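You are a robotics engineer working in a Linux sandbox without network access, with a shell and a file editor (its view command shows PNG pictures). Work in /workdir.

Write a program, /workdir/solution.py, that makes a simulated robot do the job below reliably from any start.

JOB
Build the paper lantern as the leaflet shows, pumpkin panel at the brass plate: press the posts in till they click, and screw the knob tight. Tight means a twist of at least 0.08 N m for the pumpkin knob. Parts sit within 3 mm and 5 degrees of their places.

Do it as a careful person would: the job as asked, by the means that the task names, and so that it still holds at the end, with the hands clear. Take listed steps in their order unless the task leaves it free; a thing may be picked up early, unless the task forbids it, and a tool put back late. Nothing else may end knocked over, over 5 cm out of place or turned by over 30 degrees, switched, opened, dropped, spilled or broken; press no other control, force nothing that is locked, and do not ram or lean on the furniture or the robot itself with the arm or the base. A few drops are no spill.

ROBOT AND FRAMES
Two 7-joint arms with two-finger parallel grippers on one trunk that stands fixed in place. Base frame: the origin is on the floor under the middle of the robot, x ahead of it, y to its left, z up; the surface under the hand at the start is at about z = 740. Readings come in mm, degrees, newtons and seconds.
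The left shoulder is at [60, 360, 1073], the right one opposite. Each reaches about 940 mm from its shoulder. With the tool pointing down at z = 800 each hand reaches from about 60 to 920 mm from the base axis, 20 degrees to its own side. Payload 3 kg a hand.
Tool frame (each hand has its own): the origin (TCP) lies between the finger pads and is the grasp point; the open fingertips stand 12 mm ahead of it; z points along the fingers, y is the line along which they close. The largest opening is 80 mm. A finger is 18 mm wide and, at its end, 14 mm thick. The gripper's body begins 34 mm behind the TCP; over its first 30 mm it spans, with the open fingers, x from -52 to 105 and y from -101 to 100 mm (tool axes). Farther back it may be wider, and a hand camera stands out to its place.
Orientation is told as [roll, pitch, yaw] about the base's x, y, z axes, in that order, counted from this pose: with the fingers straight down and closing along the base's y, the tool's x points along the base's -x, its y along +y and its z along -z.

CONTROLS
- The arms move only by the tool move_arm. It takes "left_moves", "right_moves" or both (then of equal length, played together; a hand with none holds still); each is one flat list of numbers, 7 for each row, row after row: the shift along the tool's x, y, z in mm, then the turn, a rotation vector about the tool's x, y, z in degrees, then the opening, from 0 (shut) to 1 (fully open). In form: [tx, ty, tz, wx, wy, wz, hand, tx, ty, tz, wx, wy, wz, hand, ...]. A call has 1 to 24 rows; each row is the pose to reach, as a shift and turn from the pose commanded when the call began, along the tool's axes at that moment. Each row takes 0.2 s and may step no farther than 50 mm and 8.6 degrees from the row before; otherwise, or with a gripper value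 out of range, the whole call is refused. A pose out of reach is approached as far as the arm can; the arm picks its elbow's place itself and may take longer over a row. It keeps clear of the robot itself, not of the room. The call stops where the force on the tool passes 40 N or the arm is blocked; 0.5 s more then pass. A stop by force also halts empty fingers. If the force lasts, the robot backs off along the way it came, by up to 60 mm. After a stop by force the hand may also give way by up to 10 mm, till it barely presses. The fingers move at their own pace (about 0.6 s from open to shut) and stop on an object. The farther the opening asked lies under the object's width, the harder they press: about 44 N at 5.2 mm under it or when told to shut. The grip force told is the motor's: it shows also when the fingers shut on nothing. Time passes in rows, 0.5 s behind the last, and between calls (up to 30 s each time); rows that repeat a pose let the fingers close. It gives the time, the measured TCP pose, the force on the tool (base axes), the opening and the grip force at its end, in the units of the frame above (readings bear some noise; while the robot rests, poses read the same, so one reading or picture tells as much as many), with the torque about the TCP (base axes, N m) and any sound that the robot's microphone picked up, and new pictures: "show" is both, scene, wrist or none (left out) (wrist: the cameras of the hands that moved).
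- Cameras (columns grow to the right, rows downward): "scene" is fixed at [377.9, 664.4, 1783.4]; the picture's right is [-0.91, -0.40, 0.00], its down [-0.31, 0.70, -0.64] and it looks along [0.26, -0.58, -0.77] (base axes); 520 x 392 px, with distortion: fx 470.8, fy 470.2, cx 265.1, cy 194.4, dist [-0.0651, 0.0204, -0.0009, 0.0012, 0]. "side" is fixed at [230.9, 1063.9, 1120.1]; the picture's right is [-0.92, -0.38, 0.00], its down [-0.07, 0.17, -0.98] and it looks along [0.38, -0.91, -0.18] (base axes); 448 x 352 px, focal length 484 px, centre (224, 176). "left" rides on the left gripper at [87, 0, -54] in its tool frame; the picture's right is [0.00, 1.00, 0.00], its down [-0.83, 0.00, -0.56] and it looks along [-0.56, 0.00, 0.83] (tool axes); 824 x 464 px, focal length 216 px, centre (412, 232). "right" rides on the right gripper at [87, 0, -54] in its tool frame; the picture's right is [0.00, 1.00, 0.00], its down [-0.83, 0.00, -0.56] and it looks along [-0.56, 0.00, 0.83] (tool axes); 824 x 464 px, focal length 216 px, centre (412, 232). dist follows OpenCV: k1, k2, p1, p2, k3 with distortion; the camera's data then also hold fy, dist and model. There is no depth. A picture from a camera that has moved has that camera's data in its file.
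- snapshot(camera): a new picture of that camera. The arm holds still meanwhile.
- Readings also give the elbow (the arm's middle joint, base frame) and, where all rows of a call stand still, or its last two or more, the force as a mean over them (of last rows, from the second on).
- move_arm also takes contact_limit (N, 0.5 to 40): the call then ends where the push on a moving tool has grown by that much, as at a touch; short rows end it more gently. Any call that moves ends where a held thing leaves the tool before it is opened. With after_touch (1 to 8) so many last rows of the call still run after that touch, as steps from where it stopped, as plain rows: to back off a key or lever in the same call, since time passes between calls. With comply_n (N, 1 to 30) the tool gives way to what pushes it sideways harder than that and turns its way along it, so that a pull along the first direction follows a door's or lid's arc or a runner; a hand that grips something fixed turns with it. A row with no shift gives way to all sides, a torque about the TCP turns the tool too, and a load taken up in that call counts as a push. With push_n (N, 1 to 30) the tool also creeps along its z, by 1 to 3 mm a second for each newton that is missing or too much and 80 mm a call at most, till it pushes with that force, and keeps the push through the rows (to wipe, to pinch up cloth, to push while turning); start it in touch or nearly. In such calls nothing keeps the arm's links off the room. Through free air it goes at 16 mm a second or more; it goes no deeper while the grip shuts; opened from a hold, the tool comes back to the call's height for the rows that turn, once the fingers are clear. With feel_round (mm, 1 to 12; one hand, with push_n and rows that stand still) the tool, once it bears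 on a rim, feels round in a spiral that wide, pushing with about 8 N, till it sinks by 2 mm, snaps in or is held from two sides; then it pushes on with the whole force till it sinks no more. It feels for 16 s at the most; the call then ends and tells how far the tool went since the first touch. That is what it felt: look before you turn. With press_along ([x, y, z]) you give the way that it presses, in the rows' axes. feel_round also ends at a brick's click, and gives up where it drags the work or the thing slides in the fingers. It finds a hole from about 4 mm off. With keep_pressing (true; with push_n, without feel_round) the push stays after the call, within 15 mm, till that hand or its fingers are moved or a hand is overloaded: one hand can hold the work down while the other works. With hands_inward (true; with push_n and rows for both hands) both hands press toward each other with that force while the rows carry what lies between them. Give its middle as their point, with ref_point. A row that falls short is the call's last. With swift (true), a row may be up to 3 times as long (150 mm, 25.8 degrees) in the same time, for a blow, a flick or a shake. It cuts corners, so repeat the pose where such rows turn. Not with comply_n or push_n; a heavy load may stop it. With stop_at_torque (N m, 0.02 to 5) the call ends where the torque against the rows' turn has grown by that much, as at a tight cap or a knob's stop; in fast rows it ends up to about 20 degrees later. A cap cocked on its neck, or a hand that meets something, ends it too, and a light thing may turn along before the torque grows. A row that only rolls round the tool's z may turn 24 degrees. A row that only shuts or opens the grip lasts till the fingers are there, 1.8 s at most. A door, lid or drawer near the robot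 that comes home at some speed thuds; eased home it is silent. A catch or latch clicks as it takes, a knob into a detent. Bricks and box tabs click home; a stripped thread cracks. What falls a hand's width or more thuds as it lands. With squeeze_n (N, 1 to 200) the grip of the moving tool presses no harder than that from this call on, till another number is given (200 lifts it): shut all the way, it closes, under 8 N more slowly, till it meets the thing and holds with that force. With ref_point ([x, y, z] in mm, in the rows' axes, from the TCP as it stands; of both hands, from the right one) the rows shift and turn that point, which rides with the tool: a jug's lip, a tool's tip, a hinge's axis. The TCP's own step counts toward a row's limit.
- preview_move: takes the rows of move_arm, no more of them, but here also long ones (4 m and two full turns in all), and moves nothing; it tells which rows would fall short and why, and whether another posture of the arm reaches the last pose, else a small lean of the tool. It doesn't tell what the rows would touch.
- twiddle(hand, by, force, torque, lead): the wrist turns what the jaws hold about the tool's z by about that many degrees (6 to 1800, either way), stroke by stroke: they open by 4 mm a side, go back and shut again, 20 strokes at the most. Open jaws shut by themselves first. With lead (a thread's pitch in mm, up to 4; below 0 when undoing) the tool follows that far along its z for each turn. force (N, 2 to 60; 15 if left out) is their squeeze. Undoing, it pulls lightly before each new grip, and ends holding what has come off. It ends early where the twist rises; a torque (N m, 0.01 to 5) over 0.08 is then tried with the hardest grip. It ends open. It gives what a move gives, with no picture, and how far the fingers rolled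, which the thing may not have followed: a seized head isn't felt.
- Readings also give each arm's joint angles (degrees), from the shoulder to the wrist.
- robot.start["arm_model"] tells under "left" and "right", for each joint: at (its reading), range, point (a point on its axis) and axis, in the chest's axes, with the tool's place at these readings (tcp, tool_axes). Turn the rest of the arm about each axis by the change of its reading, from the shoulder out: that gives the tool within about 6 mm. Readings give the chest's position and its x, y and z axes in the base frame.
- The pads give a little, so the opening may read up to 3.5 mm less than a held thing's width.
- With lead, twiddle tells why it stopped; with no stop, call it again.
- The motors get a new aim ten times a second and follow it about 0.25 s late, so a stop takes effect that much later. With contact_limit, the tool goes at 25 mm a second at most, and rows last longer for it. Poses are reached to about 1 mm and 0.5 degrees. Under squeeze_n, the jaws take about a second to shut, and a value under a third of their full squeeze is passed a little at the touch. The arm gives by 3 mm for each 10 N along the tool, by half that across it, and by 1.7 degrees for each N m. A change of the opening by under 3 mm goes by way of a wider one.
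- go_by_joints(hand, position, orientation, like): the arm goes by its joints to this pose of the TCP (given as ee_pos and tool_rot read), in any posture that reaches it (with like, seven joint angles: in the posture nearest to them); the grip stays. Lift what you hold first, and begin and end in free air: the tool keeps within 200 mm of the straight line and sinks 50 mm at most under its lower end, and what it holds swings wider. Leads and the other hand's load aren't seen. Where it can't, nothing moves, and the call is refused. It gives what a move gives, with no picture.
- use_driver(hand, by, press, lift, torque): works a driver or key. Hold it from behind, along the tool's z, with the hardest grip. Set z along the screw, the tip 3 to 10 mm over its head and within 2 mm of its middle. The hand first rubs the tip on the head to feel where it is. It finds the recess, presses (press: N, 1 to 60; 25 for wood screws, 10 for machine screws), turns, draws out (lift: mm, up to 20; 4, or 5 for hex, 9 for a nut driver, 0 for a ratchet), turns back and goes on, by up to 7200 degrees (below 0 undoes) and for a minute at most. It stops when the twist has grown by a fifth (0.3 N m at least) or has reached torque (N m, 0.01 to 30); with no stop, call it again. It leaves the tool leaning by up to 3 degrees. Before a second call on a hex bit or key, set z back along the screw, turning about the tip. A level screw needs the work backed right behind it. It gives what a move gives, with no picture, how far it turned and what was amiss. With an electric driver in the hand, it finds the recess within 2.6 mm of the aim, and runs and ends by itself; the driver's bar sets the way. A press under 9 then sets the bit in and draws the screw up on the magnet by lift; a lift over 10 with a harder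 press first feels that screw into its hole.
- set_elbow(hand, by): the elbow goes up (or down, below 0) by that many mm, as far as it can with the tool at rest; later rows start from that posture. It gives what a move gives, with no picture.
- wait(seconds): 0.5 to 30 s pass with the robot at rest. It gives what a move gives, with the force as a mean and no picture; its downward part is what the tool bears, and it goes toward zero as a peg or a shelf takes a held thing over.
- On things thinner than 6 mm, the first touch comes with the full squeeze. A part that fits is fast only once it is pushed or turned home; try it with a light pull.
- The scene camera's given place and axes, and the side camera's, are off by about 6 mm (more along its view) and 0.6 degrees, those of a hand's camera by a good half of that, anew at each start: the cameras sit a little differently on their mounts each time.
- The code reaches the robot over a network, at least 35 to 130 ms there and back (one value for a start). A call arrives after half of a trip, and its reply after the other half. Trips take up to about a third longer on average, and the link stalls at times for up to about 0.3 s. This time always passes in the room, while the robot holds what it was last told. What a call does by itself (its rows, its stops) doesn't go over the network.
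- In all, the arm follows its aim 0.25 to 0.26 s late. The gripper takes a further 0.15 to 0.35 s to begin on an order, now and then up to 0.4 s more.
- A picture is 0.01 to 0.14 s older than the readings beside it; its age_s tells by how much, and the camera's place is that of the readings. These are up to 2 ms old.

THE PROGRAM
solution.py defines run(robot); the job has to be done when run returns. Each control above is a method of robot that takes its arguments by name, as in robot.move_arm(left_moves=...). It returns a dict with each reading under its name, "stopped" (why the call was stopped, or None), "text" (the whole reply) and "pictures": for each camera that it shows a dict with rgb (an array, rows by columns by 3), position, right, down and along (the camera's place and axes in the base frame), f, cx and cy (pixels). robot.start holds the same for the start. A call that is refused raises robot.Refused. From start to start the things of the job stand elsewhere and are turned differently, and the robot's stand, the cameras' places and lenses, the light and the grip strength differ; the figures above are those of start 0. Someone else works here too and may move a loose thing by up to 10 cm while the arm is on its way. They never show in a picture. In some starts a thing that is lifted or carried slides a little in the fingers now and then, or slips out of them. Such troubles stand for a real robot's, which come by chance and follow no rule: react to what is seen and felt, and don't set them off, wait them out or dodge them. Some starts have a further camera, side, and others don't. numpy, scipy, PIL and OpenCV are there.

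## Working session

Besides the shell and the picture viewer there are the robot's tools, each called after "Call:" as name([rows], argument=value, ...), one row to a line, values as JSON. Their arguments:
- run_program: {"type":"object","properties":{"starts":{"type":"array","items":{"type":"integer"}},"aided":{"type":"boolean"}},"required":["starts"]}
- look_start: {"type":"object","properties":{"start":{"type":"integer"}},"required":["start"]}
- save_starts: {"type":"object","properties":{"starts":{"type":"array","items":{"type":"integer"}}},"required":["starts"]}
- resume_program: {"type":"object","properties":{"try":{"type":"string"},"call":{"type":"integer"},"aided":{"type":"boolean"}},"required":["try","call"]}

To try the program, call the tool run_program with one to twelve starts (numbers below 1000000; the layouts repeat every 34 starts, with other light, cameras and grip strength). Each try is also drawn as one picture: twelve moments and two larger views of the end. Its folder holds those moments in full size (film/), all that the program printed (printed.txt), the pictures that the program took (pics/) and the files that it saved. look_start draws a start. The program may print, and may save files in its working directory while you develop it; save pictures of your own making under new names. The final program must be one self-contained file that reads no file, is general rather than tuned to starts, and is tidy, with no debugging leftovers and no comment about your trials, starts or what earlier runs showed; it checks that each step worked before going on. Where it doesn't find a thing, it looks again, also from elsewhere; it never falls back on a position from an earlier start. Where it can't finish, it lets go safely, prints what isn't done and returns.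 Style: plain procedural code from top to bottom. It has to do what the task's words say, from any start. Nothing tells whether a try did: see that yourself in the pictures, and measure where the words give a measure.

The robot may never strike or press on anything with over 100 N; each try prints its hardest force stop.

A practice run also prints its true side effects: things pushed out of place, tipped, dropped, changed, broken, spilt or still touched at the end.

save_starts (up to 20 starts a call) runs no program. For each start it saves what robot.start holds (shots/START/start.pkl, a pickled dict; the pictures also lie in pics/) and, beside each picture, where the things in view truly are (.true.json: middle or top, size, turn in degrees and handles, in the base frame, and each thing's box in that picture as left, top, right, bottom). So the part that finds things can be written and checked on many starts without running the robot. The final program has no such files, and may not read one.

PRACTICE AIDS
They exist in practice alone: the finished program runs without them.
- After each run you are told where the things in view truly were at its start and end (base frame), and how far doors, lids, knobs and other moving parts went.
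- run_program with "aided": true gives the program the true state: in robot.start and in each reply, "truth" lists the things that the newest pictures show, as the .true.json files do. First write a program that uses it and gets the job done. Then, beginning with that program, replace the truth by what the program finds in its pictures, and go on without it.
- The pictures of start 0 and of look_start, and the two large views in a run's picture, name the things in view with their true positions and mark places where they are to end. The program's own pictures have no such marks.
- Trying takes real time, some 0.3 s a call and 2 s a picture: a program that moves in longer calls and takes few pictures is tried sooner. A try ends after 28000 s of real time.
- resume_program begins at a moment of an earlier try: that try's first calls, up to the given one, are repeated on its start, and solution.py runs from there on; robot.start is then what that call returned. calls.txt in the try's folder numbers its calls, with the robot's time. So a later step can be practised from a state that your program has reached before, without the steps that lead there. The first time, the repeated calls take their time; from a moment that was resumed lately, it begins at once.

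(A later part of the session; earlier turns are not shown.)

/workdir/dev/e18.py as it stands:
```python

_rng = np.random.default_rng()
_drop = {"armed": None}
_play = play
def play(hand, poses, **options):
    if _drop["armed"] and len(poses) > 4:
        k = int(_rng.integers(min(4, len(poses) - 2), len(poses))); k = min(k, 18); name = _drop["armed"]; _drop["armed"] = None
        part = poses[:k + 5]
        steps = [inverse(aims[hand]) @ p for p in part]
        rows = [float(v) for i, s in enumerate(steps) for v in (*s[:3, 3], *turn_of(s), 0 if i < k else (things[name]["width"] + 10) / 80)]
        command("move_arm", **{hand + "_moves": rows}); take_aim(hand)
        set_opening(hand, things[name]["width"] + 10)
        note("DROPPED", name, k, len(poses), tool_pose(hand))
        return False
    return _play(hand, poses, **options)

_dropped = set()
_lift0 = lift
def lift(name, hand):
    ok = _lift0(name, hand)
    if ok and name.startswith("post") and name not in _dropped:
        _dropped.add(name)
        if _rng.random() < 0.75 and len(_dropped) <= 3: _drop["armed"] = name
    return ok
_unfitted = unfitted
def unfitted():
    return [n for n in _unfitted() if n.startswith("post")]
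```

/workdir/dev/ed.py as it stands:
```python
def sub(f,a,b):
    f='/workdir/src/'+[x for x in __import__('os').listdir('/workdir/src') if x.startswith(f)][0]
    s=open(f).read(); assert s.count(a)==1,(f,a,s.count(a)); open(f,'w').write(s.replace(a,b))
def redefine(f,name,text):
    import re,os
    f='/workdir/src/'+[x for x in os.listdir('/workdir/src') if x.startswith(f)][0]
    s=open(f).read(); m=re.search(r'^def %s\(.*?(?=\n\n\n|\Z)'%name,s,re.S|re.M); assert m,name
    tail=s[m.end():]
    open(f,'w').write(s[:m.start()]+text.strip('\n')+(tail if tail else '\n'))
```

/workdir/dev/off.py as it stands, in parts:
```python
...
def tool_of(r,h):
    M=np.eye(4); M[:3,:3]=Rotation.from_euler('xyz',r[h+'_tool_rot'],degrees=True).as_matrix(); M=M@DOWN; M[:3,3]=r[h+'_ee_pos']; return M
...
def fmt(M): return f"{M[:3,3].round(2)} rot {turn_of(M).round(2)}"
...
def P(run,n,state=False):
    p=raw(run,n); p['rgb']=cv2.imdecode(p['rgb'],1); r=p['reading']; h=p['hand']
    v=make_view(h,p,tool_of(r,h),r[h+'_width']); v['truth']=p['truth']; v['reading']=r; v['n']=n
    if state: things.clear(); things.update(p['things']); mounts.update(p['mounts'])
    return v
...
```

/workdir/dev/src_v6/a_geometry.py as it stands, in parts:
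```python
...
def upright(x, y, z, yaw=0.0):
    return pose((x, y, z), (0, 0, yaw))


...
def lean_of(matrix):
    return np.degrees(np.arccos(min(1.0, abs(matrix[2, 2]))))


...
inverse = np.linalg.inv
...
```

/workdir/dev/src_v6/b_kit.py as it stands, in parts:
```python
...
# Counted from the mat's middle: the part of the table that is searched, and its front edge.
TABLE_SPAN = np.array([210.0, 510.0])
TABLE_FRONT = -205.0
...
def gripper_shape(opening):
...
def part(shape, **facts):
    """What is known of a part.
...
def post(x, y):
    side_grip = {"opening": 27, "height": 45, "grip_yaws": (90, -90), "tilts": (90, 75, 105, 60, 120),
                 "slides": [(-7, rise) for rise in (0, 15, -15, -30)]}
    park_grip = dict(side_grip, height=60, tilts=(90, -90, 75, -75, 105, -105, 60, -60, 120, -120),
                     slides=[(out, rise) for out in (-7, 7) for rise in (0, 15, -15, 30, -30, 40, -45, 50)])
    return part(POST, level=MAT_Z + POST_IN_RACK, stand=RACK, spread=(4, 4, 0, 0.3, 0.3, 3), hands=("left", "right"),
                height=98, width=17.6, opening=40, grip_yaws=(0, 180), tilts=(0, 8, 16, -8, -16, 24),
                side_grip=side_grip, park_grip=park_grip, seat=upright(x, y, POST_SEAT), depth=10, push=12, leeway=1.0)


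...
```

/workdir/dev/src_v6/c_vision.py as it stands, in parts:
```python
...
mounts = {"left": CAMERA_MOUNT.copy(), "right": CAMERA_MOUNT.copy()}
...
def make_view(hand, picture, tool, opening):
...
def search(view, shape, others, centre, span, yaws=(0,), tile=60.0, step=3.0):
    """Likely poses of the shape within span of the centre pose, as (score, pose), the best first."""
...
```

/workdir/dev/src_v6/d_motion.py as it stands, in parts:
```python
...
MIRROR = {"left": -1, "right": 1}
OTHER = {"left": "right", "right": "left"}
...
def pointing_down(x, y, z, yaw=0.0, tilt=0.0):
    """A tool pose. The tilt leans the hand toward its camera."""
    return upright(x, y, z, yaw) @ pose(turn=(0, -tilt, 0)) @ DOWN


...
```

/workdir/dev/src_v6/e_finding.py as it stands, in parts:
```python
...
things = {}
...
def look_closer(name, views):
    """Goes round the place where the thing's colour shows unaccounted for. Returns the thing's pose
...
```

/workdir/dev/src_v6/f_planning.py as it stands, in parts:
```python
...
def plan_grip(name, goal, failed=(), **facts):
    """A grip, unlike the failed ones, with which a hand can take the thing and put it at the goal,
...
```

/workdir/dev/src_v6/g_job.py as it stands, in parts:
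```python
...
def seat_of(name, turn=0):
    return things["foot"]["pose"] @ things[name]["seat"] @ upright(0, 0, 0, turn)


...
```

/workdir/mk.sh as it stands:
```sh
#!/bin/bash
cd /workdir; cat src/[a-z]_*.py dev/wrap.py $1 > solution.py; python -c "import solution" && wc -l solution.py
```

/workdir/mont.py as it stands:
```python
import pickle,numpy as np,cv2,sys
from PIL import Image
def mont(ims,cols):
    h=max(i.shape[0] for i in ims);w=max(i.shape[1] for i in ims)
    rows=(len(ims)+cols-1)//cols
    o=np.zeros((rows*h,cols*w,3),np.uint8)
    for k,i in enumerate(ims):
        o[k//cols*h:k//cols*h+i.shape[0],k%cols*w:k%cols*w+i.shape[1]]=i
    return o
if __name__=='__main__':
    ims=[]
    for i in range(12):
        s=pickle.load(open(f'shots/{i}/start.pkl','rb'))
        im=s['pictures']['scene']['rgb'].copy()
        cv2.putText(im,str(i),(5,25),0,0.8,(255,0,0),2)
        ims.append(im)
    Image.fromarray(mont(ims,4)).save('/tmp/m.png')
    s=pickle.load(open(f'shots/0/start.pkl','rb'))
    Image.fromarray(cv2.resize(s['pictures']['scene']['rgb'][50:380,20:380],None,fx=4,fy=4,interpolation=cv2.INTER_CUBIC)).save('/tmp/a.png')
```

Call:
run_program(starts=[2071,2072,2073,2074,2075,2076,2077,2078], aided=true)

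```text
start 2071: the program ran to its end; ended at 551 s after 330 calls; force stops 0; side effects: none; picture: runs/036_start2071/film.png
truly, at the start (base frame, mm): battery tea light middle [736.0, -211.0, 764.0], turned 14.0 degrees; pumpkin lantern panel middle [845.0, 65.0, 800.0], turned -90.0 degrees; bat lantern panel middle [845.0, -405.0, 800.0], turned -90.0 degrees; leaf lantern panel middle [845.0, 195.0, 800.0], turned -90.0 degrees; acorn lantern panel middle [845.0, -275.0, 800.0], turned -90.0 degrees; lantern roof middle [685.0, -465.0, 771.0], turned 69.0 degrees; corner post middle [690.0, 235.0, 812.0], turned -90.0 degrees; corner post middle [690.0, 173.0, 812.0], turned -90.0 degrees; corner post middle [690.0, 111.0, 812.0], turned -90.0 degrees; corner post middle [690.0, 49.0, 812.0], turned -90.0 degrees; pumpkin knob middle [809.0, -246.0, 760.0], turned 162.0 degrees
truly, at the end (base frame, mm): battery tea light middle [736.0, -211.0, 764.0], turned 14.0 degrees; pumpkin lantern panel middle [845.0, 65.0, 800.0], turned -90.0 degrees; bat lantern panel middle [845.0, -405.0, 800.0], turned -90.0 degrees; leaf lantern panel middle [845.0, 195.0, 800.0], turned -90.0 degrees; acorn lantern panel middle [845.0, -275.0, 800.0], turned -90.0 degrees; lantern roof middle [685.0, -465.0, 771.0], turned 69.0 degrees; corner post middle [690.0, 235.0, 812.0], turned -90.0 degrees; corner post middle [690.0, 173.0, 812.0], turned -90.0 degrees; corner post middle [842.0, -33.0, 755.0], turned -90.0 degrees; corner post middle [729.0, -115.0, 816.0], turned 0.0 degrees; pumpkin knob middle [809.0, -246.0, 760.0], turned 162.0 degrees
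The post 1 has slipped out of the fingers.
The post 1 has missed its seat.
The post 2 has slipped out of the fingers.
Stopped: the post 2 can't be handed over. Not done: post 2, post 3, post 4.
c80 p21 DROPPED post 1; c80 p21 LOST post 1; c160 p42 OFFER post 1; c168 p45 TAKEN post 1; c182 p48 MISS post 1; c210 p54 DROPPED post 2; c210 p54 LOST post 2; c287 p75 PARK post 2; c310 p80 OFFER post 2
real 834 cpu 97 calls 330

start 2072: the program ran to its end; ended at 497 s after 325 calls; force stops 0; side effects: none; picture: runs/036_start2072/film.png
truly, at the start (base frame, mm): battery tea light middle [581.0, -176.0, 764.0], turned 61.0 degrees; pumpkin lantern panel middle [795.0, 165.0, 800.0], turned -90.0 degrees; bat lantern panel middle [795.0, -305.0, 800.0], turned -90.0 degrees; leaf lantern panel middle [795.0, 295.0, 800.0], turned -90.0 degrees; acorn lantern panel middle [795.0, -175.0, 800.0], turned -90.0 degrees; lantern roof middle [690.0, -371.0, 771.0], turned 3.0 degrees; corner post middle [640.0, 335.0, 812.0], turned -90.0 degrees; corner post middle [640.0, 273.0, 812.0], turned -90.0 degrees; corner post middle [640.0, 211.0, 812.0], turned -90.0 degrees; corner post middle [640.0, 149.0, 812.0], turned -90.0 degrees; pumpkin knob middle [734.0, -202.0, 760.0], turned 0.0 degrees; lantern project board middle [710.0, -5.0, 754.0], turned -90.0 degrees; lantern foot middle [740.0, -5.0, 757.0], turned -90.0 degrees
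truly, at the end (base frame, mm): battery tea light middle [581.0, -176.0, 764.0], turned 61.0 degrees; pumpkin lantern panel middle [795.0, 165.0, 800.0], turned -90.0 degrees; bat lantern panel middle [795.0, -305.0, 800.0], turned -90.0 degrees; leaf lantern panel middle [795.0, 295.0, 800.0], turned -90.0 degrees; acorn lantern panel middle [795.0, -175.0, 800.0], turned -90.0 degrees; lantern roof middle [690.0, -371.0, 771.0], turned 3.0 degrees; corner post middle [672.0, 53.0, 816.0], turned -90.0 degrees; corner post middle [672.0, -41.0, 816.0], turned 0.0 degrees; corner post middle [766.0, 52.0, 816.0], turned -90.0 degrees; corner post middle [766.0, -42.0, 816.0], turned -90.0 degrees; pumpkin knob middle [734.0, -202.0, 760.0], turned 0.0 degrees
The post 2 has slipped out of the fingers.
The post 3 has slipped out of the fingers.
The post 4 has missed its seat.
The lantern is built.
c102 p27 DROPPED post 2; c102 p27 LOST post 2; c159 p43 DROPPED post 3; c159 p43 LOST post 3; c241 p64 PARK post 3; c262 p69 OFFER post 3; c270 p72 TAKEN post 3; c310 p81 MISS post 4
real 804 cpu 72 calls 325

start 2073: the program ran to its end; ended at 514 s after 298 calls; force stops 0; side effects: none; picture: runs/036_start2073/film.png
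truly, at the start (base frame, mm): battery tea light middle [689.0, -264.0, 764.0], turned 179.0 degrees; pumpkin lantern panel middle [795.0, 65.0, 800.0], turned -90.0 degrees; bat lantern panel middle [795.0, -405.0, 800.0], turned -90.0 degrees; leaf lantern panel middle [795.0, 195.0, 800.0], turned -90.0 degrees; acorn lantern panel middle [795.0, -275.0, 800.0], turned -90.0 degrees; lantern roof middle [577.0, -325.0, 771.0], turned -176.0 degrees; corner post middle [640.0, 235.0, 812.0], turned -90.0 degrees; corner post middle [640.0, 173.0, 812.0], turned -90.0 degrees; corner post middle [640.0, 111.0, 812.0], turned -90.0 degrees; corner post middle [640.0, 49.0, 812.0], turned -90.0 degrees; pumpkin knob middle [739.0, -291.0, 760.0], turned -166.0 degrees; lantern project board middle [710.0, -105.0, 754.0], turned -90.0 degrees; lantern foot middle [740.0, -105.0, 757.0], turned -90.0 degrees
truly, at the end (base frame, mm): battery tea light middle [689.0, -264.0, 764.0], turned 179.0 degrees; pumpkin lantern panel middle [797.0, 65.0, 800.0], turned -90.0 degrees; bat lantern panel middle [795.0, -405.0, 800.0], turned -90.0 degrees; leaf lantern panel middle [795.0, 195.0, 800.0], turned -90.0 degrees; acorn lantern panel middle [795.0, -275.0, 800.0], turned -90.0 degrees; lantern roof middle [577.0, -325.0, 771.0], turned -176.0 degrees; corner post middle [640.0, 235.0, 812.0], turned -90.0 degrees; corner post middle [640.0, 173.0, 812.0], turned -90.0 degrees; corner post middle [748.0, 36.0, 793.0], turned -90.0 degrees; corner post middle [729.0, -104.0, 816.0], turned -91.0 degrees; pumpkin knob middle [739.0, -291.0, 760.0], turned -166.0 degrees
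The post 1 has slipped out of the fingers.
The post 2 has slipped out of the fingers.
Stopped: the post 2 can't be handed over. Not done: post 2, post 3, post 4.
c82 p21 DROPPED post 1; c82 p21 LOST post 1; c163 p42 OFFER post 1; c171 p45 TAKEN post 1; c202 p51 DROPPED post 2; c202 p51 LOST post 2; c287 p75 OFFER post 2
real 758 cpu 84 calls 298

start 2074: the program ran to its end; ended at 297 s after 174 calls; force stops 0; side effects: none; picture: runs/036_start2074/film.png
truly, at the start (base frame, mm): battery tea light middle [578.0, 15.0, 759.0], turned 50.0 degrees; pumpkin lantern panel middle [845.0, 165.0, 800.0], turned -90.0 degrees; bat lantern panel middle [845.0, -305.0, 800.0], turned -90.0 degrees; leaf lantern panel middle [845.0, 295.0, 800.0], turned -90.0 degrees; acorn lantern panel middle [845.0, -175.0, 800.0], turned -90.0 degrees; lantern roof middle [734.0, -306.0, 771.0], turned 150.0 degrees; corner post middle [690.0, 335.0, 812.0], turned -90.0 degrees; corner post middle [690.0, 273.0, 812.0], turned -90.0 degrees; corner post middle [690.0, 211.0, 812.0], turned -90.0 degrees; corner post middle [690.0, 149.0, 812.0], turned -90.0 degrees; pumpkin knob middle [710.0, -111.0, 760.0], turned -132.0 degrees; lantern project board middle [760.0, -5.0, 754.0], turned -90.0 degrees; lantern foot middle [790.0, -5.0, 757.0], turned -90.0 degrees
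truly, at the end (base frame, mm): battery tea light middle [578.0, 15.0, 759.0], turned 50.0 degrees; pumpkin lantern panel middle [845.0, 165.0, 800.0], turned -90.0 degrees; bat lantern panel middle [845.0, -305.0, 800.0], turned -90.0 degrees; leaf lantern panel middle [845.0, 295.0, 800.0], turned -90.0 degrees; acorn lantern panel middle [845.0, -175.0, 800.0], turned -90.0 degrees; lantern roof middle [734.0, -306.0, 771.0], turned 150.0 degrees; corner post middle [690.0, 335.0, 812.0], turned -90.0 degrees; corner post middle [690.0, 273.0, 812.0], turned -90.0 degrees; corner post middle [690.0, 211.0, 812.0], turned -90.0 degrees; corner post middle [769.0, -127.0, 755.0], turned -35.0 degrees; pumpkin knob middle [710.0, -111.0, 760.0], turned -132.0 degrees
The post 1 has slipped out of the fingers.
Stopped: the post 1 can't be handed over. Not done: post 1, post 2, post 3, post 4.
c78 p21 DROPPED post 1; c78 p21 LOST post 1; c162 p42 OFFER post 1
real 449 cpu 56 calls 174

start 2075: the program ran to its end; ended at 901 s after 554 calls; force stops 0; side effects: none; picture: runs/036_start2075/film.png
truly, at the start (base frame, mm): battery tea light middle [638.0, -48.0, 764.0], turned -21.0 degrees; pumpkin lantern panel middle [795.0, 215.0, 800.0], turned -90.0 degrees; bat lantern panel middle [795.0, -255.0, 800.0], turned -90.0 degrees; leaf lantern panel middle [795.0, 345.0, 800.0], turned -90.0 degrees; acorn lantern panel middle [795.0, -125.0, 800.0], turned -90.0 degrees; lantern roof middle [645.0, -333.0, 771.0], turned -8.0 degrees; corner post middle [640.0, 385.0, 812.0], turned -90.0 degrees; corner post middle [640.0, 323.0, 812.0], turned -90.0 degrees; corner post middle [640.0, 261.0, 812.0], turned -90.0 degrees;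 corner post middle [640.0, 199.0, 812.0], turned -90.0 degrees; pumpkin knob middle [664.0, -152.0, 760.0], turned 140.0 degrees; lantern foot middle [740.0, 45.0, 757.0], turned -90.0 degrees; lantern project board middle [710.0, 45.0, 754.0], turned -90.0 degrees
truly, at the end (base frame, mm): battery tea light middle [638.0, -48.0, 764.0], turned -21.0 degrees; pumpkin lantern panel middle [795.0, 215.0, 800.0], turned -90.0 degrees; bat lantern panel middle [795.0, -255.0, 800.0], turned -90.0 degrees; leaf lantern panel middle [795.0, 345.0, 800.0], turned -90.0 degrees; acorn lantern panel middle [795.0, -125.0, 800.0], turned -90.0 degrees; lantern roof middle [645.0, -333.0, 771.0], turned -8.0 degrees; corner post middle [639.0, 122.0, 816.0], turned -90.0 degrees; corner post middle [640.0, 28.0, 816.0], turned -90.0 degrees; corner post middle [734.0, 29.0, 816.0], turned -90.0 degrees; corner post middle [733.0, 123.0, 816.0], turned -90.0 degrees; pumpkin knob middle [664.0, -152.0, 760.0], turned 140.0 degrees
The post 1 has slipped out of the fingers.
The post 2 has slipped out of the fingers.
The post 3 has slipped out of the fingers.
The lantern is built.
c79 p21 DROPPED post 1; c79 p21 LOST post 1; c145 p39 DEFER post 1; c156 p42 DROPPED post 2; c156 p42 LOST post 2; c239 p63 OFFER post 2; c247 p66 TAKEN post 2; c279 p72 PARK post 1; c300 p78 GONE post 1; c380 p99 OFFER post 1; c388 p102 TAKEN post 1; c419 p108 DROPPED post 3; c419 p108 LOST post 3; c499 p129 OFFER post 3; c507 p132 TAKEN post 3
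real 1303 cpu 149 calls 554

start 2076: the program ran to its end; ended at 335 s after 192 calls; force stops 0; side effects: none; picture: runs/036_start2076/film.png
truly, at the start (base frame, mm): battery tea light middle [691.0, -411.0, 763.0], turned 38.0 degrees; pumpkin lantern panel middle [795.0, 165.0, 800.0], turned -90.0 degrees; bat lantern panel middle [795.0, -305.0, 800.0], turned -90.0 degrees; leaf lantern panel middle [795.0, 295.0, 800.0], turned -90.0 degrees; acorn lantern panel middle [795.0, -175.0, 800.0], turned -90.0 degrees; lantern roof middle [645.0, -295.0, 771.0], turned -90.0 degrees; corner post middle [640.0, 335.0, 812.0], turned -90.0 degrees; corner post middle [640.0, 273.0, 812.0], turned -90.0 degrees; corner post middle [640.0, 211.0, 812.0], turned -90.0 degrees; corner post middle [640.0, 149.0, 812.0], turned -90.0 degrees; pumpkin knob middle [668.0, -192.0, 760.0], turned 120.0 degrees; lantern project board middle [710.0, -5.0, 754.0], turned -90.0 degrees; lantern foot middle [740.0, -5.0, 757.0], turned -90.0 degrees
truly, at the end (base frame, mm): battery tea light middle [691.0, -411.0, 763.0], turned 38.0 degrees; pumpkin lantern panel middle [795.0, 165.0, 800.0], turned -90.0 degrees; bat lantern panel middle [795.0, -305.0, 800.0], turned -90.0 degrees; leaf lantern panel middle [795.0, 295.0, 800.0], turned -90.0 degrees; acorn lantern panel middle [795.0, -175.0, 800.0], turned -90.0 degrees; lantern roof middle [645.0, -295.0, 771.0], turned -90.0 degrees; corner post middle [640.0, 335.0, 812.0], turned -90.0 degrees; corner post middle [640.0, 273.0, 812.0], turned -90.0 degrees; corner post middle [640.0, 211.0, 812.0], turned -90.0 degrees; corner post middle [668.0, -116.0, 755.0], turned -174.0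 degrees; pumpkin knob middle [668.0, -192.0, 760.0], turned 120.0 degrees
The post 1 has slipped out of the fingers.
Stopped: the post 1 can't be handed over. Not done: post 1, post 2, post 3, post 4.
c80 p21 DROPPED post 1; c80 p21 LOST post 1; c157 p42 PARK post 1; c182 p48 OFFER post 1
real 510 cpu 60 calls 192

start 2077: the program ran to its end; ended at 324 s after 189 calls; force stops 0; side effects: none; picture: runs/036_start2077/film.png
truly, at the start (base frame, mm): battery tea light middle [572.0, -99.0, 764.0], turned 91.0 degrees; pumpkin lantern panel middle [795.0, 65.0, 800.0], turned -90.0 degrees; bat lantern panel middle [795.0, -405.0, 800.0], turned -90.0 degrees; leaf lantern panel middle [795.0, 195.0, 800.0], turned -90.0 degrees; acorn lantern panel middle [795.0, -275.0, 800.0], turned -90.0 degrees; lantern roof middle [686.0, -497.0, 771.0], turned 155.0 degrees; corner post middle [640.0, 235.0, 812.0], turned -90.0 degrees; corner post middle [640.0, 173.0, 812.0], turned -90.0 degrees; corner post middle [640.0, 111.0, 812.0], turned -90.0 degrees; corner post middle [640.0, 49.0, 812.0], turned -90.0 degrees; pumpkin knob middle [674.0, -293.0, 760.0], turned -80.0 degrees; lantern project board middle [710.0, -105.0, 754.0], turned -90.0 degrees; lantern foot middle [740.0, -105.0, 757.0], turned -90.0 degrees
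truly, at the end (base frame, mm): battery tea light middle [589.0, -220.0, 764.0], turned 96.0 degrees; pumpkin lantern panel middle [795.0, 65.0, 800.0], turned -90.0 degrees; bat lantern panel middle [795.0, -405.0, 800.0], turned -90.0 degrees; leaf lantern panel middle [795.0, 195.0, 800.0], turned -90.0 degrees; acorn lantern panel middle [795.0, -275.0, 800.0], turned -90.0 degrees; lantern roof middle [686.0, -497.0, 771.0], turned 155.0 degrees; corner post middle [640.0, 235.0, 812.0], turned -90.0 degrees; corner post middle [640.0, 173.0, 812.0], turned -90.0 degrees; corner post middle [737.0, -58.0, 817.0], turned -90.0 degrees; corner post middle [732.0, -105.0, 816.0], turned -90.0 degrees; pumpkin knob middle [674.0, -293.0, 760.0], turned -81.0 degrees
The post 2 has slipped out of the fingers.
Stopped: the post 2 is not to be found. Not done: post 2, post 3, post 4.
c62 p17 PARK tea light; c120 p33 DROPPED post 2; c120 p33 LOST post 2
real 502 cpu 60 calls 189

start 2078: the program ran to its end; ended at 423 s after 246 calls; force stops 0; side effects: none; picture: runs/036_start2078/film.png
truly, at the start (base frame, mm): battery tea light middle [852.0, -327.0, 764.0], turned -69.0 degrees; pumpkin lantern panel middle [795.0, 165.0, 800.0], turned -90.0 degrees; bat lantern panel middle [795.0, -305.0, 800.0], turned -90.0 degrees; leaf lantern panel middle [795.0, 295.0, 800.0], turned -90.0 degrees; acorn lantern panel middle [795.0, -175.0, 800.0], turned -90.0 degrees; lantern roof middle [683.0, -347.0, 771.0], turned -127.0 degrees; corner post middle [640.0, 335.0, 812.0], turned -90.0 degrees; corner post middle [640.0, 273.0, 812.0], turned -90.0 degrees; corner post middle [640.0, 211.0, 812.0], turned -90.0 degrees; corner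 post middle [640.0, 149.0, 812.0], turned -90.0 degrees; pumpkin knob middle [743.0, -168.0, 760.0], turned 70.0 degrees; lantern project board middle [710.0, -5.0, 754.0], turned -90.0 degrees; lantern foot middle [740.0, -5.0, 757.0], turned -90.0 degrees
truly, at the end (base frame, mm): battery tea light middle [852.0, -327.0, 764.0], turned -69.0 degrees; pumpkin lantern panel middle [795.0, 165.0, 800.0], turned -90.0 degrees; bat lantern panel middle [795.0, -305.0, 800.0], turned -90.0 degrees; leaf lantern panel middle [795.0, 295.0, 800.0], turned -90.0 degrees; acorn lantern panel middle [795.0, -175.0, 800.0], turned -90.0 degrees; lantern roof middle [683.0, -347.0, 771.0], turned -127.0 degrees; corner post middle [640.0, 335.0, 812.0], turned -90.0 degrees; corner post middle [640.0, 273.0, 812.0], turned -90.0 degrees; corner post middle [640.0, 211.0, 812.0], turned -90.0 degrees; corner post middle [728.0, 136.0, 755.0], turned -127.0 degrees; pumpkin knob middle [743.0, -168.0, 760.0], turned 70.0 degrees
The post 1 has slipped out of the fingers.
The post 1 has slipped out of the fingers.
Stopped: the post 1 can't be handed over. Not done: post 1, post 2, post 3, post 4.
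c80 p21 DROPPED post 1; c80 p21 LOST post 1; c156 p42 LOST post 1; c237 p63 OFFER post 1
real 622 cpu 81 calls 246
```

```bash
cd /workdir; python dev/final.py; for s in 2071 2073 2074 2076 2078; do echo == $s; grep -vE "TRUE|candidate" runs/036_start$s/log.txt | grep -B7 -A4 OFFER | tail -12 | grep -vE "measure|elbow" | cut -c1-175; done
```

```text
/workdir/solution.py 1415 lines
== 2071
492s c296 p77 plan post 2 right 90 [822.47 -34.17 762.88   0.22 -15.05   0.11] 0 9.00 [-0. -7. 45.]
510s c306 p80 closed post 2 17.3 <0.0 -0.0 1.4|0.2 -0.3 -0.1>
      >> right hand out of reach, approached as far as the arm can: row 1
517s c310 p80 OFFER post 2 <662.4 -104.6 976.0|-100.7 100.9 41.7> [ -15.9   25.2   34.1  110.5   44.2   44.8 -107. ] [ 261.3 -374.1 1328.7]
517s c310 p80 plan post 2 left 0 [662.49 -54.28 995.63 -59.74   0.1   -0.1 ] 0 0 4.00 [ 0.  0. 98.] 0
== 2073
476s c276 p72 plan post 2 left -90 [739.06  35.92 794.9   -0.19 -25.98  -0.25] 0 9.00 [-0.  7. 60.]
486s c283 p75 closed post 2 17.6 <-0.1 0.1 2.7|-0.4 1.2 -0.4>
      >> left hand out of reach, approached as far as the arm can: row 1
495s c287 p75 OFFER post 2 <609.1 -104.1 976.0|100.9 100.8 -41.6> [ 11.9  30.1  27.7 103.4  47.9  31.5 -94.7] [ 270.4  278.2 1310.8]
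500s c290 p76 held post 2 <0.2 0.0 0.2|0.0 0.1 -0.2> 1.00
      >> left hand out of reach, approached as far as the arm can: row 1
514s c298 p76 reset left 4.58 <430.0 339.9 1059.6|-0.2 -180.0 0.2> [1.10 -30.90 1.90 150.80 1.30 60.10 2.00]
== 2074
243s c147 p39 plan post 1 right -90 [ 767.56 -122.94  762.48  -14.38   -5.19  -69.84] 0 9.00 [-0.  7. 60.]
266s c157 p42 closed post 1 17.6 <-0.1 -0.2 -0.1|0.2 -0.1 -0.1>
      >> right hand out of reach, approached as far as the arm can: row 1
276s c162 p42 OFFER post 1 <658.1 -7.0 975.8|-101.1 100.5 42.0> [ -5.8  30.   34.3 105.2  42.4  38.5 -99.6] [ 283.8 -336.1 1310.8]
283s c166 p43 held post 1 <-0.1 0.1 -0.1|0.0 0.1 0.0> 0.84
      >> right hand out of reach, approached as far as the arm can: row 1
297s c174 p43 reset right 5.22 <430.5 -339.7 1059.7|0.0 180.0 -0.5> [1.70 -30.80 1.50 150.70 0.60 60.10 2.60]
== 2076
      >> head pan, tilt: [-2.5, 42.8]
      >> head pan, tilt: [-2.5, 42.8]
307s c179 p48 closed post 1 17.6 <-0.8 0.0 0.1|0.7 -0.0 0.3>
      >> head pan, tilt: [-2.5, 42.8]
      >> head pan, tilt: [-2.5, 42.8]
      >> head pan, tilt: [-2.5, 42.8]
314s c182 p48 OFFER post 1 <609.6 -5.6 975.7|100.9 101.0 -41.8> [ -11.4   25.8   42.9  114.5   44.7   32.9 -100.1] [ 262.5  343.6 1331.5]
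      >> head pan, tilt: [-2.5, 42.8]
      >> head pan, tilt: [-2.5, 42.8]
319s c185 p49 held post 1 <0.2 0.1 -0.0|0.0 0.1 -0.1> 0.90
      >> head pan, tilt: [-2.5, 42.8]
== 2078
379s c224 p60 plan post 1 left -90 [ 728.8   138.97  762.64   28.13   -9.83 -108.75] 0 9.00 [-0.  7. 60.]
397s c233 p63 closed post 1 17.3 <-0.1 0.6 -0.2|-0.1 0.6 0.0>
      >> left hand out of reach, approached as far as the arm can: row 1
405s c237 p63 OFFER post 1 <608.6 -4.6 975.6|101.1 100.4 -41.5> [  -9.7   24.9   40.9  114.6   46.8   33.6 -102. ] [ 253.7  338.4 1336. ]
410s c240 p64 held post 1 <0.5 0.1 0.7|0.0 0.0 -0.0> 0.84
```

```bash
cd /workdir; grep -vE "TRUE|candidate|head pan" runs/036_start2071/log.txt | grep -A9 "OFFER post 2" | cut -c1-175; grep -E " plan post" runs/036_start2076/log.txt | tail -1 | cut -c1-150; cat > dev/t32.py <<'E'
from off import *
import off, time, multiprocessing as mp
last=[None]
def _n(*a):
    if a[0]=='plan': last[0]=a
off.note=_n
def load(run,n):
    p=pickle.load(open(f'/workdir/runs/{run}/p{n}.pkl','rb')); things.clear(); things.update(p['things']); mounts.update(p['mounts'])
def row(a):
    run,giver,h=a
    load(run,21); name='post 1'; t=things[name]; out=[]
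    for tilt in (60,75,90,105,120):
        grip=upright(0,0,h,90)@pointing_down(-7,0,0,0,tilt)
        offer=things['mat']['pose']@pointing_down(-100,0,230,90*MIRROR[giver],45)
        t['pose']=offer@inverse(grip); things['giver']=part(gripper_shape(17.6),pose=offer)
        p=plan_grip(name,seat_of(name),hands=(OTHER[giver],))
        out.append('   -    ' if p is None else f"m{last[0][-3]:.0f} t{lean_of(p['grip']):2.0f}  ")
    return f"{run[-4:]} {giver:5} h{h:3} "+' '.join(out)
if __name__=='__main__':
    with mp.Pool(2) as P: print('\n'.join(P.map(row,[(r,g,h) for r in ('036_start2071','036_start2078') for g in ('left','right') for h in (15,22,30,37,45,60)])))
E
grep -n 'note("plan"' src/f_planning.py; timeout 500 python dev/t32.py
```

```text
517s c310 p80 OFFER post 2 <662.4 -104.6 976.0|-100.7 100.9 41.7> [ -15.9   25.2   34.1  110.5   44.2   44.8 -107. ] [ 261.3 -374.1 1328.7]
517s c310 p80 plan post 2 left 0 [662.49 -54.28 995.63 -59.74   0.1   -0.1 ] 0 0 4.00 [ 0.  0. 98.] 0
523s c313 p81 measure post 2 <662.4 -139.2 946.4|-60.0 0.1 -0.1> 0.97 0.91
525s c315 p82 measure post 2 <662.4 -139.7 947.0|-60.1 0.1 -0.1> 0.95 0.89
528s c317 p83 measure post 2 <662.4 -138.8 947.2|-60.1 0.1 -0.1> 0.98 0.95
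538s c323 p84 held post 2 <-0.0 0.2 -0.0|-0.0 0.0 0.0> 0.92
551s c330 p84 reset right 5.40 <430.0 -340.3 1060.1|0.0 180.0 0.3> [1.20 -30.90 1.60 150.70 1.20 60.20 2.00]
286s c167 p45 plan post 1 left 90 [ 687.74 -115.89  762.37   -0.71  -14.85 -179.71] 0 9.00 [-0. -7. 45.]
78:                note("plan", name, plan["hand"], plan["yaw"], stance(plan["hand"], tool), plan["scoop"], margin, plan["grip"][:3, 3])
83:                    note("plan", name, plan["hand"], plan["yaw"], stance(plan["hand"], tool), round(plan["offset"][1, 3]), turn, margin, plan["grip"][:3, 3], plan["scoop"])
2071 left  h 15    -     m4 t 0   m4 t 0   m4 t 0      -    
2071 left  h 22    -        -     m4 t 0   m4 t 0      -    
2071 left  h 30    -        -     m4 t 0   m4 t 0      -    
2071 left  h 37    -        -     m4 t 0   m4 t 0      -    
2071 left  h 45    -        -     m4 t 0   m4 t 0      -    
2071 left  h 60    -        -     m4 t 0   m4 t 0      -    
2071 right h 15    -     m4 t 8   m4 t 8      -        -    
2071 right h 22    -        -     m4 t 8      -        -    
2071 right h 30    -        -     m4 t 8      -        -    
2071 right h 37    -        -     m4 t 8      -        -    
2071 right h 45    -        -     m4 t 8      -        -    
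2071 right h 60    -        -     m4 t 8      -        -    
2078 left  h 15    -     m4 t 0   m4 t 0   m4 t 0      -    
2078 left  h 22    -        -     m4 t 0   m4 t 0      -    
2078 left  h 30    -        -     m4 t 0   m4 t 0      -    
2078 left  h 37    -        -     m4 t 0   m4 t 0      -    
2078 left  h 45    -        -     m4 t 0   m4 t 0      -    
2078 left  h 60    -        -     m4 t 0   m4 t 0      -    
2078 right h 15    -     m4 t 8   m4 t 8      -        -    
2078 right h 22    -        -     m4 t 8      -        -    
2078 right h 30    -        -     m4 t 8      -        -    
2078 right h 37    -        -     m4 t 8      -        -    
2078 right h 45    -        -     m4 t 8      -        -    
2078 right h 60    -        -     m4 t 8      -        -    
```

```bash
cd /workdir; grep "TRUE.*post" runs/036_start2077/log.txt | tail -2; grep -vE "TRUE|head pan" runs/036_start2077/log.txt | tail -7 | cut -c1-170; echo; grep -vE "candidate|head pan|TRUE p[0-9]* [^c]" runs/036_start2078/log.txt | grep -B10 -A2 "c156 p42 LOST" | cut -c1-170; echo;  grep -vE "candidate|head pan|TRUE p[0-9]* [^c]" runs/036_start2075/log.txt | grep -B11 -A1 "GONE" | cut -c1-170; python - <<'E'
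import sys; sys.path.insert(0,'dev')
import pickle,cv2,glob,numpy as np
from mont import mont
from PIL import Image
n=len(glob.glob('runs/036_start2077/p*.pkl'))
ims=[cv2.imdecode(pickle.load(open(f'runs/036_start2077/p{i}.pkl','rb'))['rgb'],1)[20:330,212:612] for i in range(n-4,n)]
Image.fromarray(mont(ims,4)).resize((1280,248)).save('/tmp/a.png')
E
```

```text
      TRUE p30 corner post (732.0, -105.0, 816.0) -90.0 0
      TRUE p34 corner post (737.0, -58.0, 817.0) -90.0 35
287s c174 p47 candidate post 2 <695.4 -114.8 748.0|4.0 -1.1 -0.2> 0.18 [0.41 0.71]
287s c174 p47 candidate post 2 <667.2 -4.6 748.0|-2.4 3.1 1.5> 0.17 [0.21 0.26]
287s c174 p47 candidate post 2 <667.0 -12.0 748.0|0.4 3.1 0.5> 0.13 [0.12 0.50]
287s c174 p47 candidate post 2 <731.8 -104.6 748.0|-0.6 -0.5 0.0> 0.62 [0.72 0.78]
312s c186 p51 closer post 2 <496.7 32.5 734.2|-2.4 121.8 -131.3> 0.03 0.16 [ 0.01 -1.    0.07] [0]
312s c186 p51 closer post 2 <493.9 31.1 726.4|-3.1 130.7 123.3> 0.03 0.16 [-0.03  1.   -0.06] [0]
324s c189 p51 reset left 5.47 <430.0 339.8 1060.1|-0.0 179.9 0.3> [1.00 -31.00 2.10 150.80 1.00 60.00 2.30]

      TRUE p22 corner post (716.0, 79.0, 769.0) -90.0 75
244s c145 p39 closer post 1 <716.4 80.6 768.9|-104.5 7.6 -9.9> 0.55 0.69 [ 0.05 -0.97 -0.25] [0]
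244s c145 p39 closer post 1 <716.8 82.3 768.4|74.7 -9.3 -6.9> 0.55 0.98 [0.05 0.97 0.25] [0]
244s c145 p39 plan post 1 left -90 [ 719.52   98.31  771.32   -0.3    -2.94 -100.34] 0 9.00 [-0.  7. 45.]
251s c148 p40 measure post 1 <727.7 139.3 753.4|74.9 -7.0 -9.9> 0.76 0.73
256s c150 p41 measure post 1 <728.0 139.8 754.4|75.5 -8.7 -7.7> 0.90 0.61
258s c152 p42 measure post 1 <728.1 140.2 754.7|75.7 -9.0 -7.8> 0.98 0.79
261s c153 p42 closed post 1 16.9 <1.2 0.6 -0.1|-0.4 0.4 0.0>
      >> heard: thud
      >> stopped in row 7 (left hand): the held thing left the tool; the commanded pose is now the measured one
266s c156 p42 LOST post 1
      >> left hand out of reach, approached as far as the arm can: row 1
272s c159 p42 elbow left 46.58 [ -31.6  318.  1384. ]

478s c283 p73 held post 1 <-0.1 -0.1 -0.0|0.0 0.1 -0.0> 0.80
      TRUE p74 corner post (640.0, 385.0, 812.0) -90.0 0
      TRUE p74 corner post (640.0, 323.0, 812.0) -90.0 0
      TRUE p74 corner post (672.0, -214.0, 779.0) -174.0 90
478s c284 p74    loose <0.1 -0.1 -0.2|0.0 0.2 -0.0> [0.85 0.87] [0.85 0.86]
      TRUE p75 corner post (670.0, -215.0, 755.0) -147.0 90
487s c289 p75 measure post 1 <734.2 -215.2 755.8|69.4 -69.4 -69.4> 0.95 0.82
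487s c289 p75 plan post 1 right -90 [ 689.14 -215.13  762.72    0.1   -15.09  179.84] 0 4.00 [-0.  7. 45.]
499s c295 p76 measure post 1 <734.2 -214.6 754.7|69.3 -69.4 -69.2> 0.80 0.51
505s c298 p77 measure post 1 <734.2 -214.6 755.2|69.3 -69.4 -69.1> 0.77 0.44
507s c300 p78 measure post 1 <734.2 -215.1 756.0|69.7 -69.1 -69.5> 0.65 0.30
507s c300 p78 GONE post 1
523s c312 p81 reset right 5.01 <430.3 -340.2 1059.7|-0.2 179.9 0.0> [1.20 -30.90 1.80 150.80 1.00 60.00 2.10]
```

View /tmp/a.png

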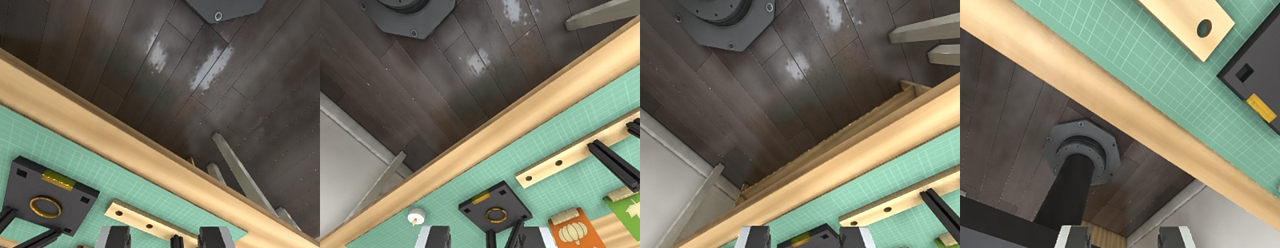

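```bash
cd /workdir; python - <<'E'
import sys; sys.path.insert(0,'dev')
from ed import *
sub('b','''    side_grip = {"opening": 27, "height": 45, "grip_yaws": (90, -90), "tilts": (90, 75, 105, 60, 120),
                 "slides": [(-7, rise) for rise in (0, 15, -15, -30)]}''','''    side_grip = {"opening": 27, "height": 45, "grip_yaws": (90, -90), "tilts": (90,),
                 "slides": [(-7, rise) for rise in (0, -15, 15, -30)]}''')
sub('b','TABLE_SPAN = np.array([210.0, 510.0])','TABLE_SPAN = np.array([190.0, 510.0])')
E
cat > dev/t32.py <<'E'
from off import *
import off, time, re, glob, multiprocessing as mp
last=[None]
def _n(*a):
    if a[0]=='plan': last[0]=a
off.note=_n
def load(run,n):
    p=pickle.load(open(f'/workdir/runs/{run}/p{n}.pkl','rb')); things.clear(); things.update(p['things']); mounts.update(p['mounts'])
def row(run):
    log=open(f'/workdir/runs/{run}/log.txt').read(); out=[]
    for k in (1,2,3,4):
        name=f'post {k}'; load(run,int(re.search(r'p(\d+) measure '+name,log)[1])); t=things[name]; cell=''
        for giver in ('left','right'):
            for h in (15,45,60):
                grip=upright(0,0,h,90)@pointing_down(-7,0,0,0,90)
                offer=things['mat']['pose']@pointing_down(-100,0,230,90*MIRROR[giver],45)
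                t['pose']=offer@inverse(grip); things['giver']=part(gripper_shape(17.6),pose=offer)
                p=plan_grip(name,seat_of(name),hands=(OTHER[giver],))
                cell+='-' if p is None else f"{last[0][-3]:.0f}"
            cell+='/' if giver=='left' else ''
        out.append(cell)
    return f"{run[-4:]} {things['mat']['pose'][:2,3].round()} "+'  '.join(out)
if __name__=='__main__':
    runs=[os.path.basename(r) for r in sorted(glob.glob('/workdir/runs/032_*')+glob.glob('/workdir/runs/028_*'))]
    with mp.Pool(2) as P: print('\n'.join(P.map(row,runs)))
E
timeout 560 python dev/t32.py
```

```text
2040 [760.  -6.] 444/444  444/444  444/444  444/444
2042 [709.  -6.] 444/444  444/444  444/444  444/444
2049 [ 709. -104.] 444/444  444/444  444/444  444/444
2050 [709.  -6.] 444/444  444/444  444/444  444/444
2051 [709.  44.] 444/444  442/444  444/444  444/444
2052 [758. -55.] 444/444  444/444  444/444  444/444
2054 [712.  -6.] 444/444  444/444  444/444  444/444
2055 [709. -55.] 444/444  444/444  444/444  444/444
2065 [758. -55.] 444/444  444/444  444/444  444/444
2067 [758.  -6.] 444/444  444/444  444/444  444/444
2068 [758.  -6.] 444/444  444/444  444/444  444/444
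2069 [710. -55.] 444/444  444/444  444/444  444/444
5025 [758.  -6.] 444/444  444/444  444/444  444/444
5026 [758.  -6.] 444/444  444/444  444/444  444/444
5027 [709. -55.] 444/444  444/444  444/444  444/444
5028 [709.  -6.] 444/444  444/444  444/444  444/444
5029 [ 760. -106.] 444/444  444/444  444/444  444/444
5030 [709.  -6.] 444/444  444/444  444/444  444/444
5031 [ 714. -104.] 444/444  444/444  444/444  444/444
5032 [763.  -4.] 444/444  444/444  444/444  444/444
5033 [712.  46.] 444/444  444/444  444/444  444/444
5034 [709.  -6.] 444/444  444/444  444/444  444/444
5035 [ 709. -106.] 444/444  444/444  444/444  444/444
5036 [710.  -6.] 444/444  444/444  444/444  444/444
```

```bash
cd /workdir; grep -n "^def P\b\|^def P(" -A10 dev/off.py | head -16; cat > dev/t33.py <<'E'
from off import *
import off
off.note=lambda *a:None
class Stop(Exception): pass
def vr(hand,where): raise Stop(where)
off.views_round=vr
def view(run,n):
    p=pickle.load(open(f'/workdir/runs/{run}/p{n}.pkl','rb')); p['rgb']=cv2.imdecode(p['rgb'],1); h=p['hand']; r=p['reading']
    things.clear(); things.update(p['things']); mounts.update(p['mounts'])
    return make_view(h,p,tool_of(r,h),r[h+'_width'])
views=[view('036_start2077',n) for n in range(34,48)]
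try: look_closer('post 2',views)
except Stop as e: print(fmt(e.args[0]), e.args[0][:3,2])
E
python dev/t33.py
```

```text
74:def P(run,n,state=False):
75-    p=raw(run,n); p['rgb']=cv2.imdecode(p['rgb'],1); r=p['reading']; h=p['hand']
76-    v=make_view(h,p,tool_of(r,h),r[h+'_width']); v['truth']=p['truth']; v['reading']=r; v['n']=n
77-    if state: things.clear(); things.update(p['things']); mounts.update(p['mounts'])
78-    return v
79-def pics(run,ns,cols=2,crop=None,sc=1,gamma=.8):
80-    ims=[]
81-    for n in ns:
82-        im=(255*(u8(P(run,n))/255.)**gamma).astype(np.uint8)
83-        if crop: im=im[crop[1]:crop[3],crop[0]:crop[2]]
84-        im=cv2.resize(im,None,fx=sc,fy=sc,interpolation=cv2.INTER_CUBIC); cv2.putText(im,str(n),(5,20),0,0.7,(255,0,0),2); ims.append(im)
[736.9  -52.45 806.36] rot [-138.59   49.87   15.38] [-0.    0.56 -0.83]
```

```bash
cd /workdir; cp src/* dev/src_v6/; ./mk.sh dev/e18.py
```

```text
1524 solution.py
```

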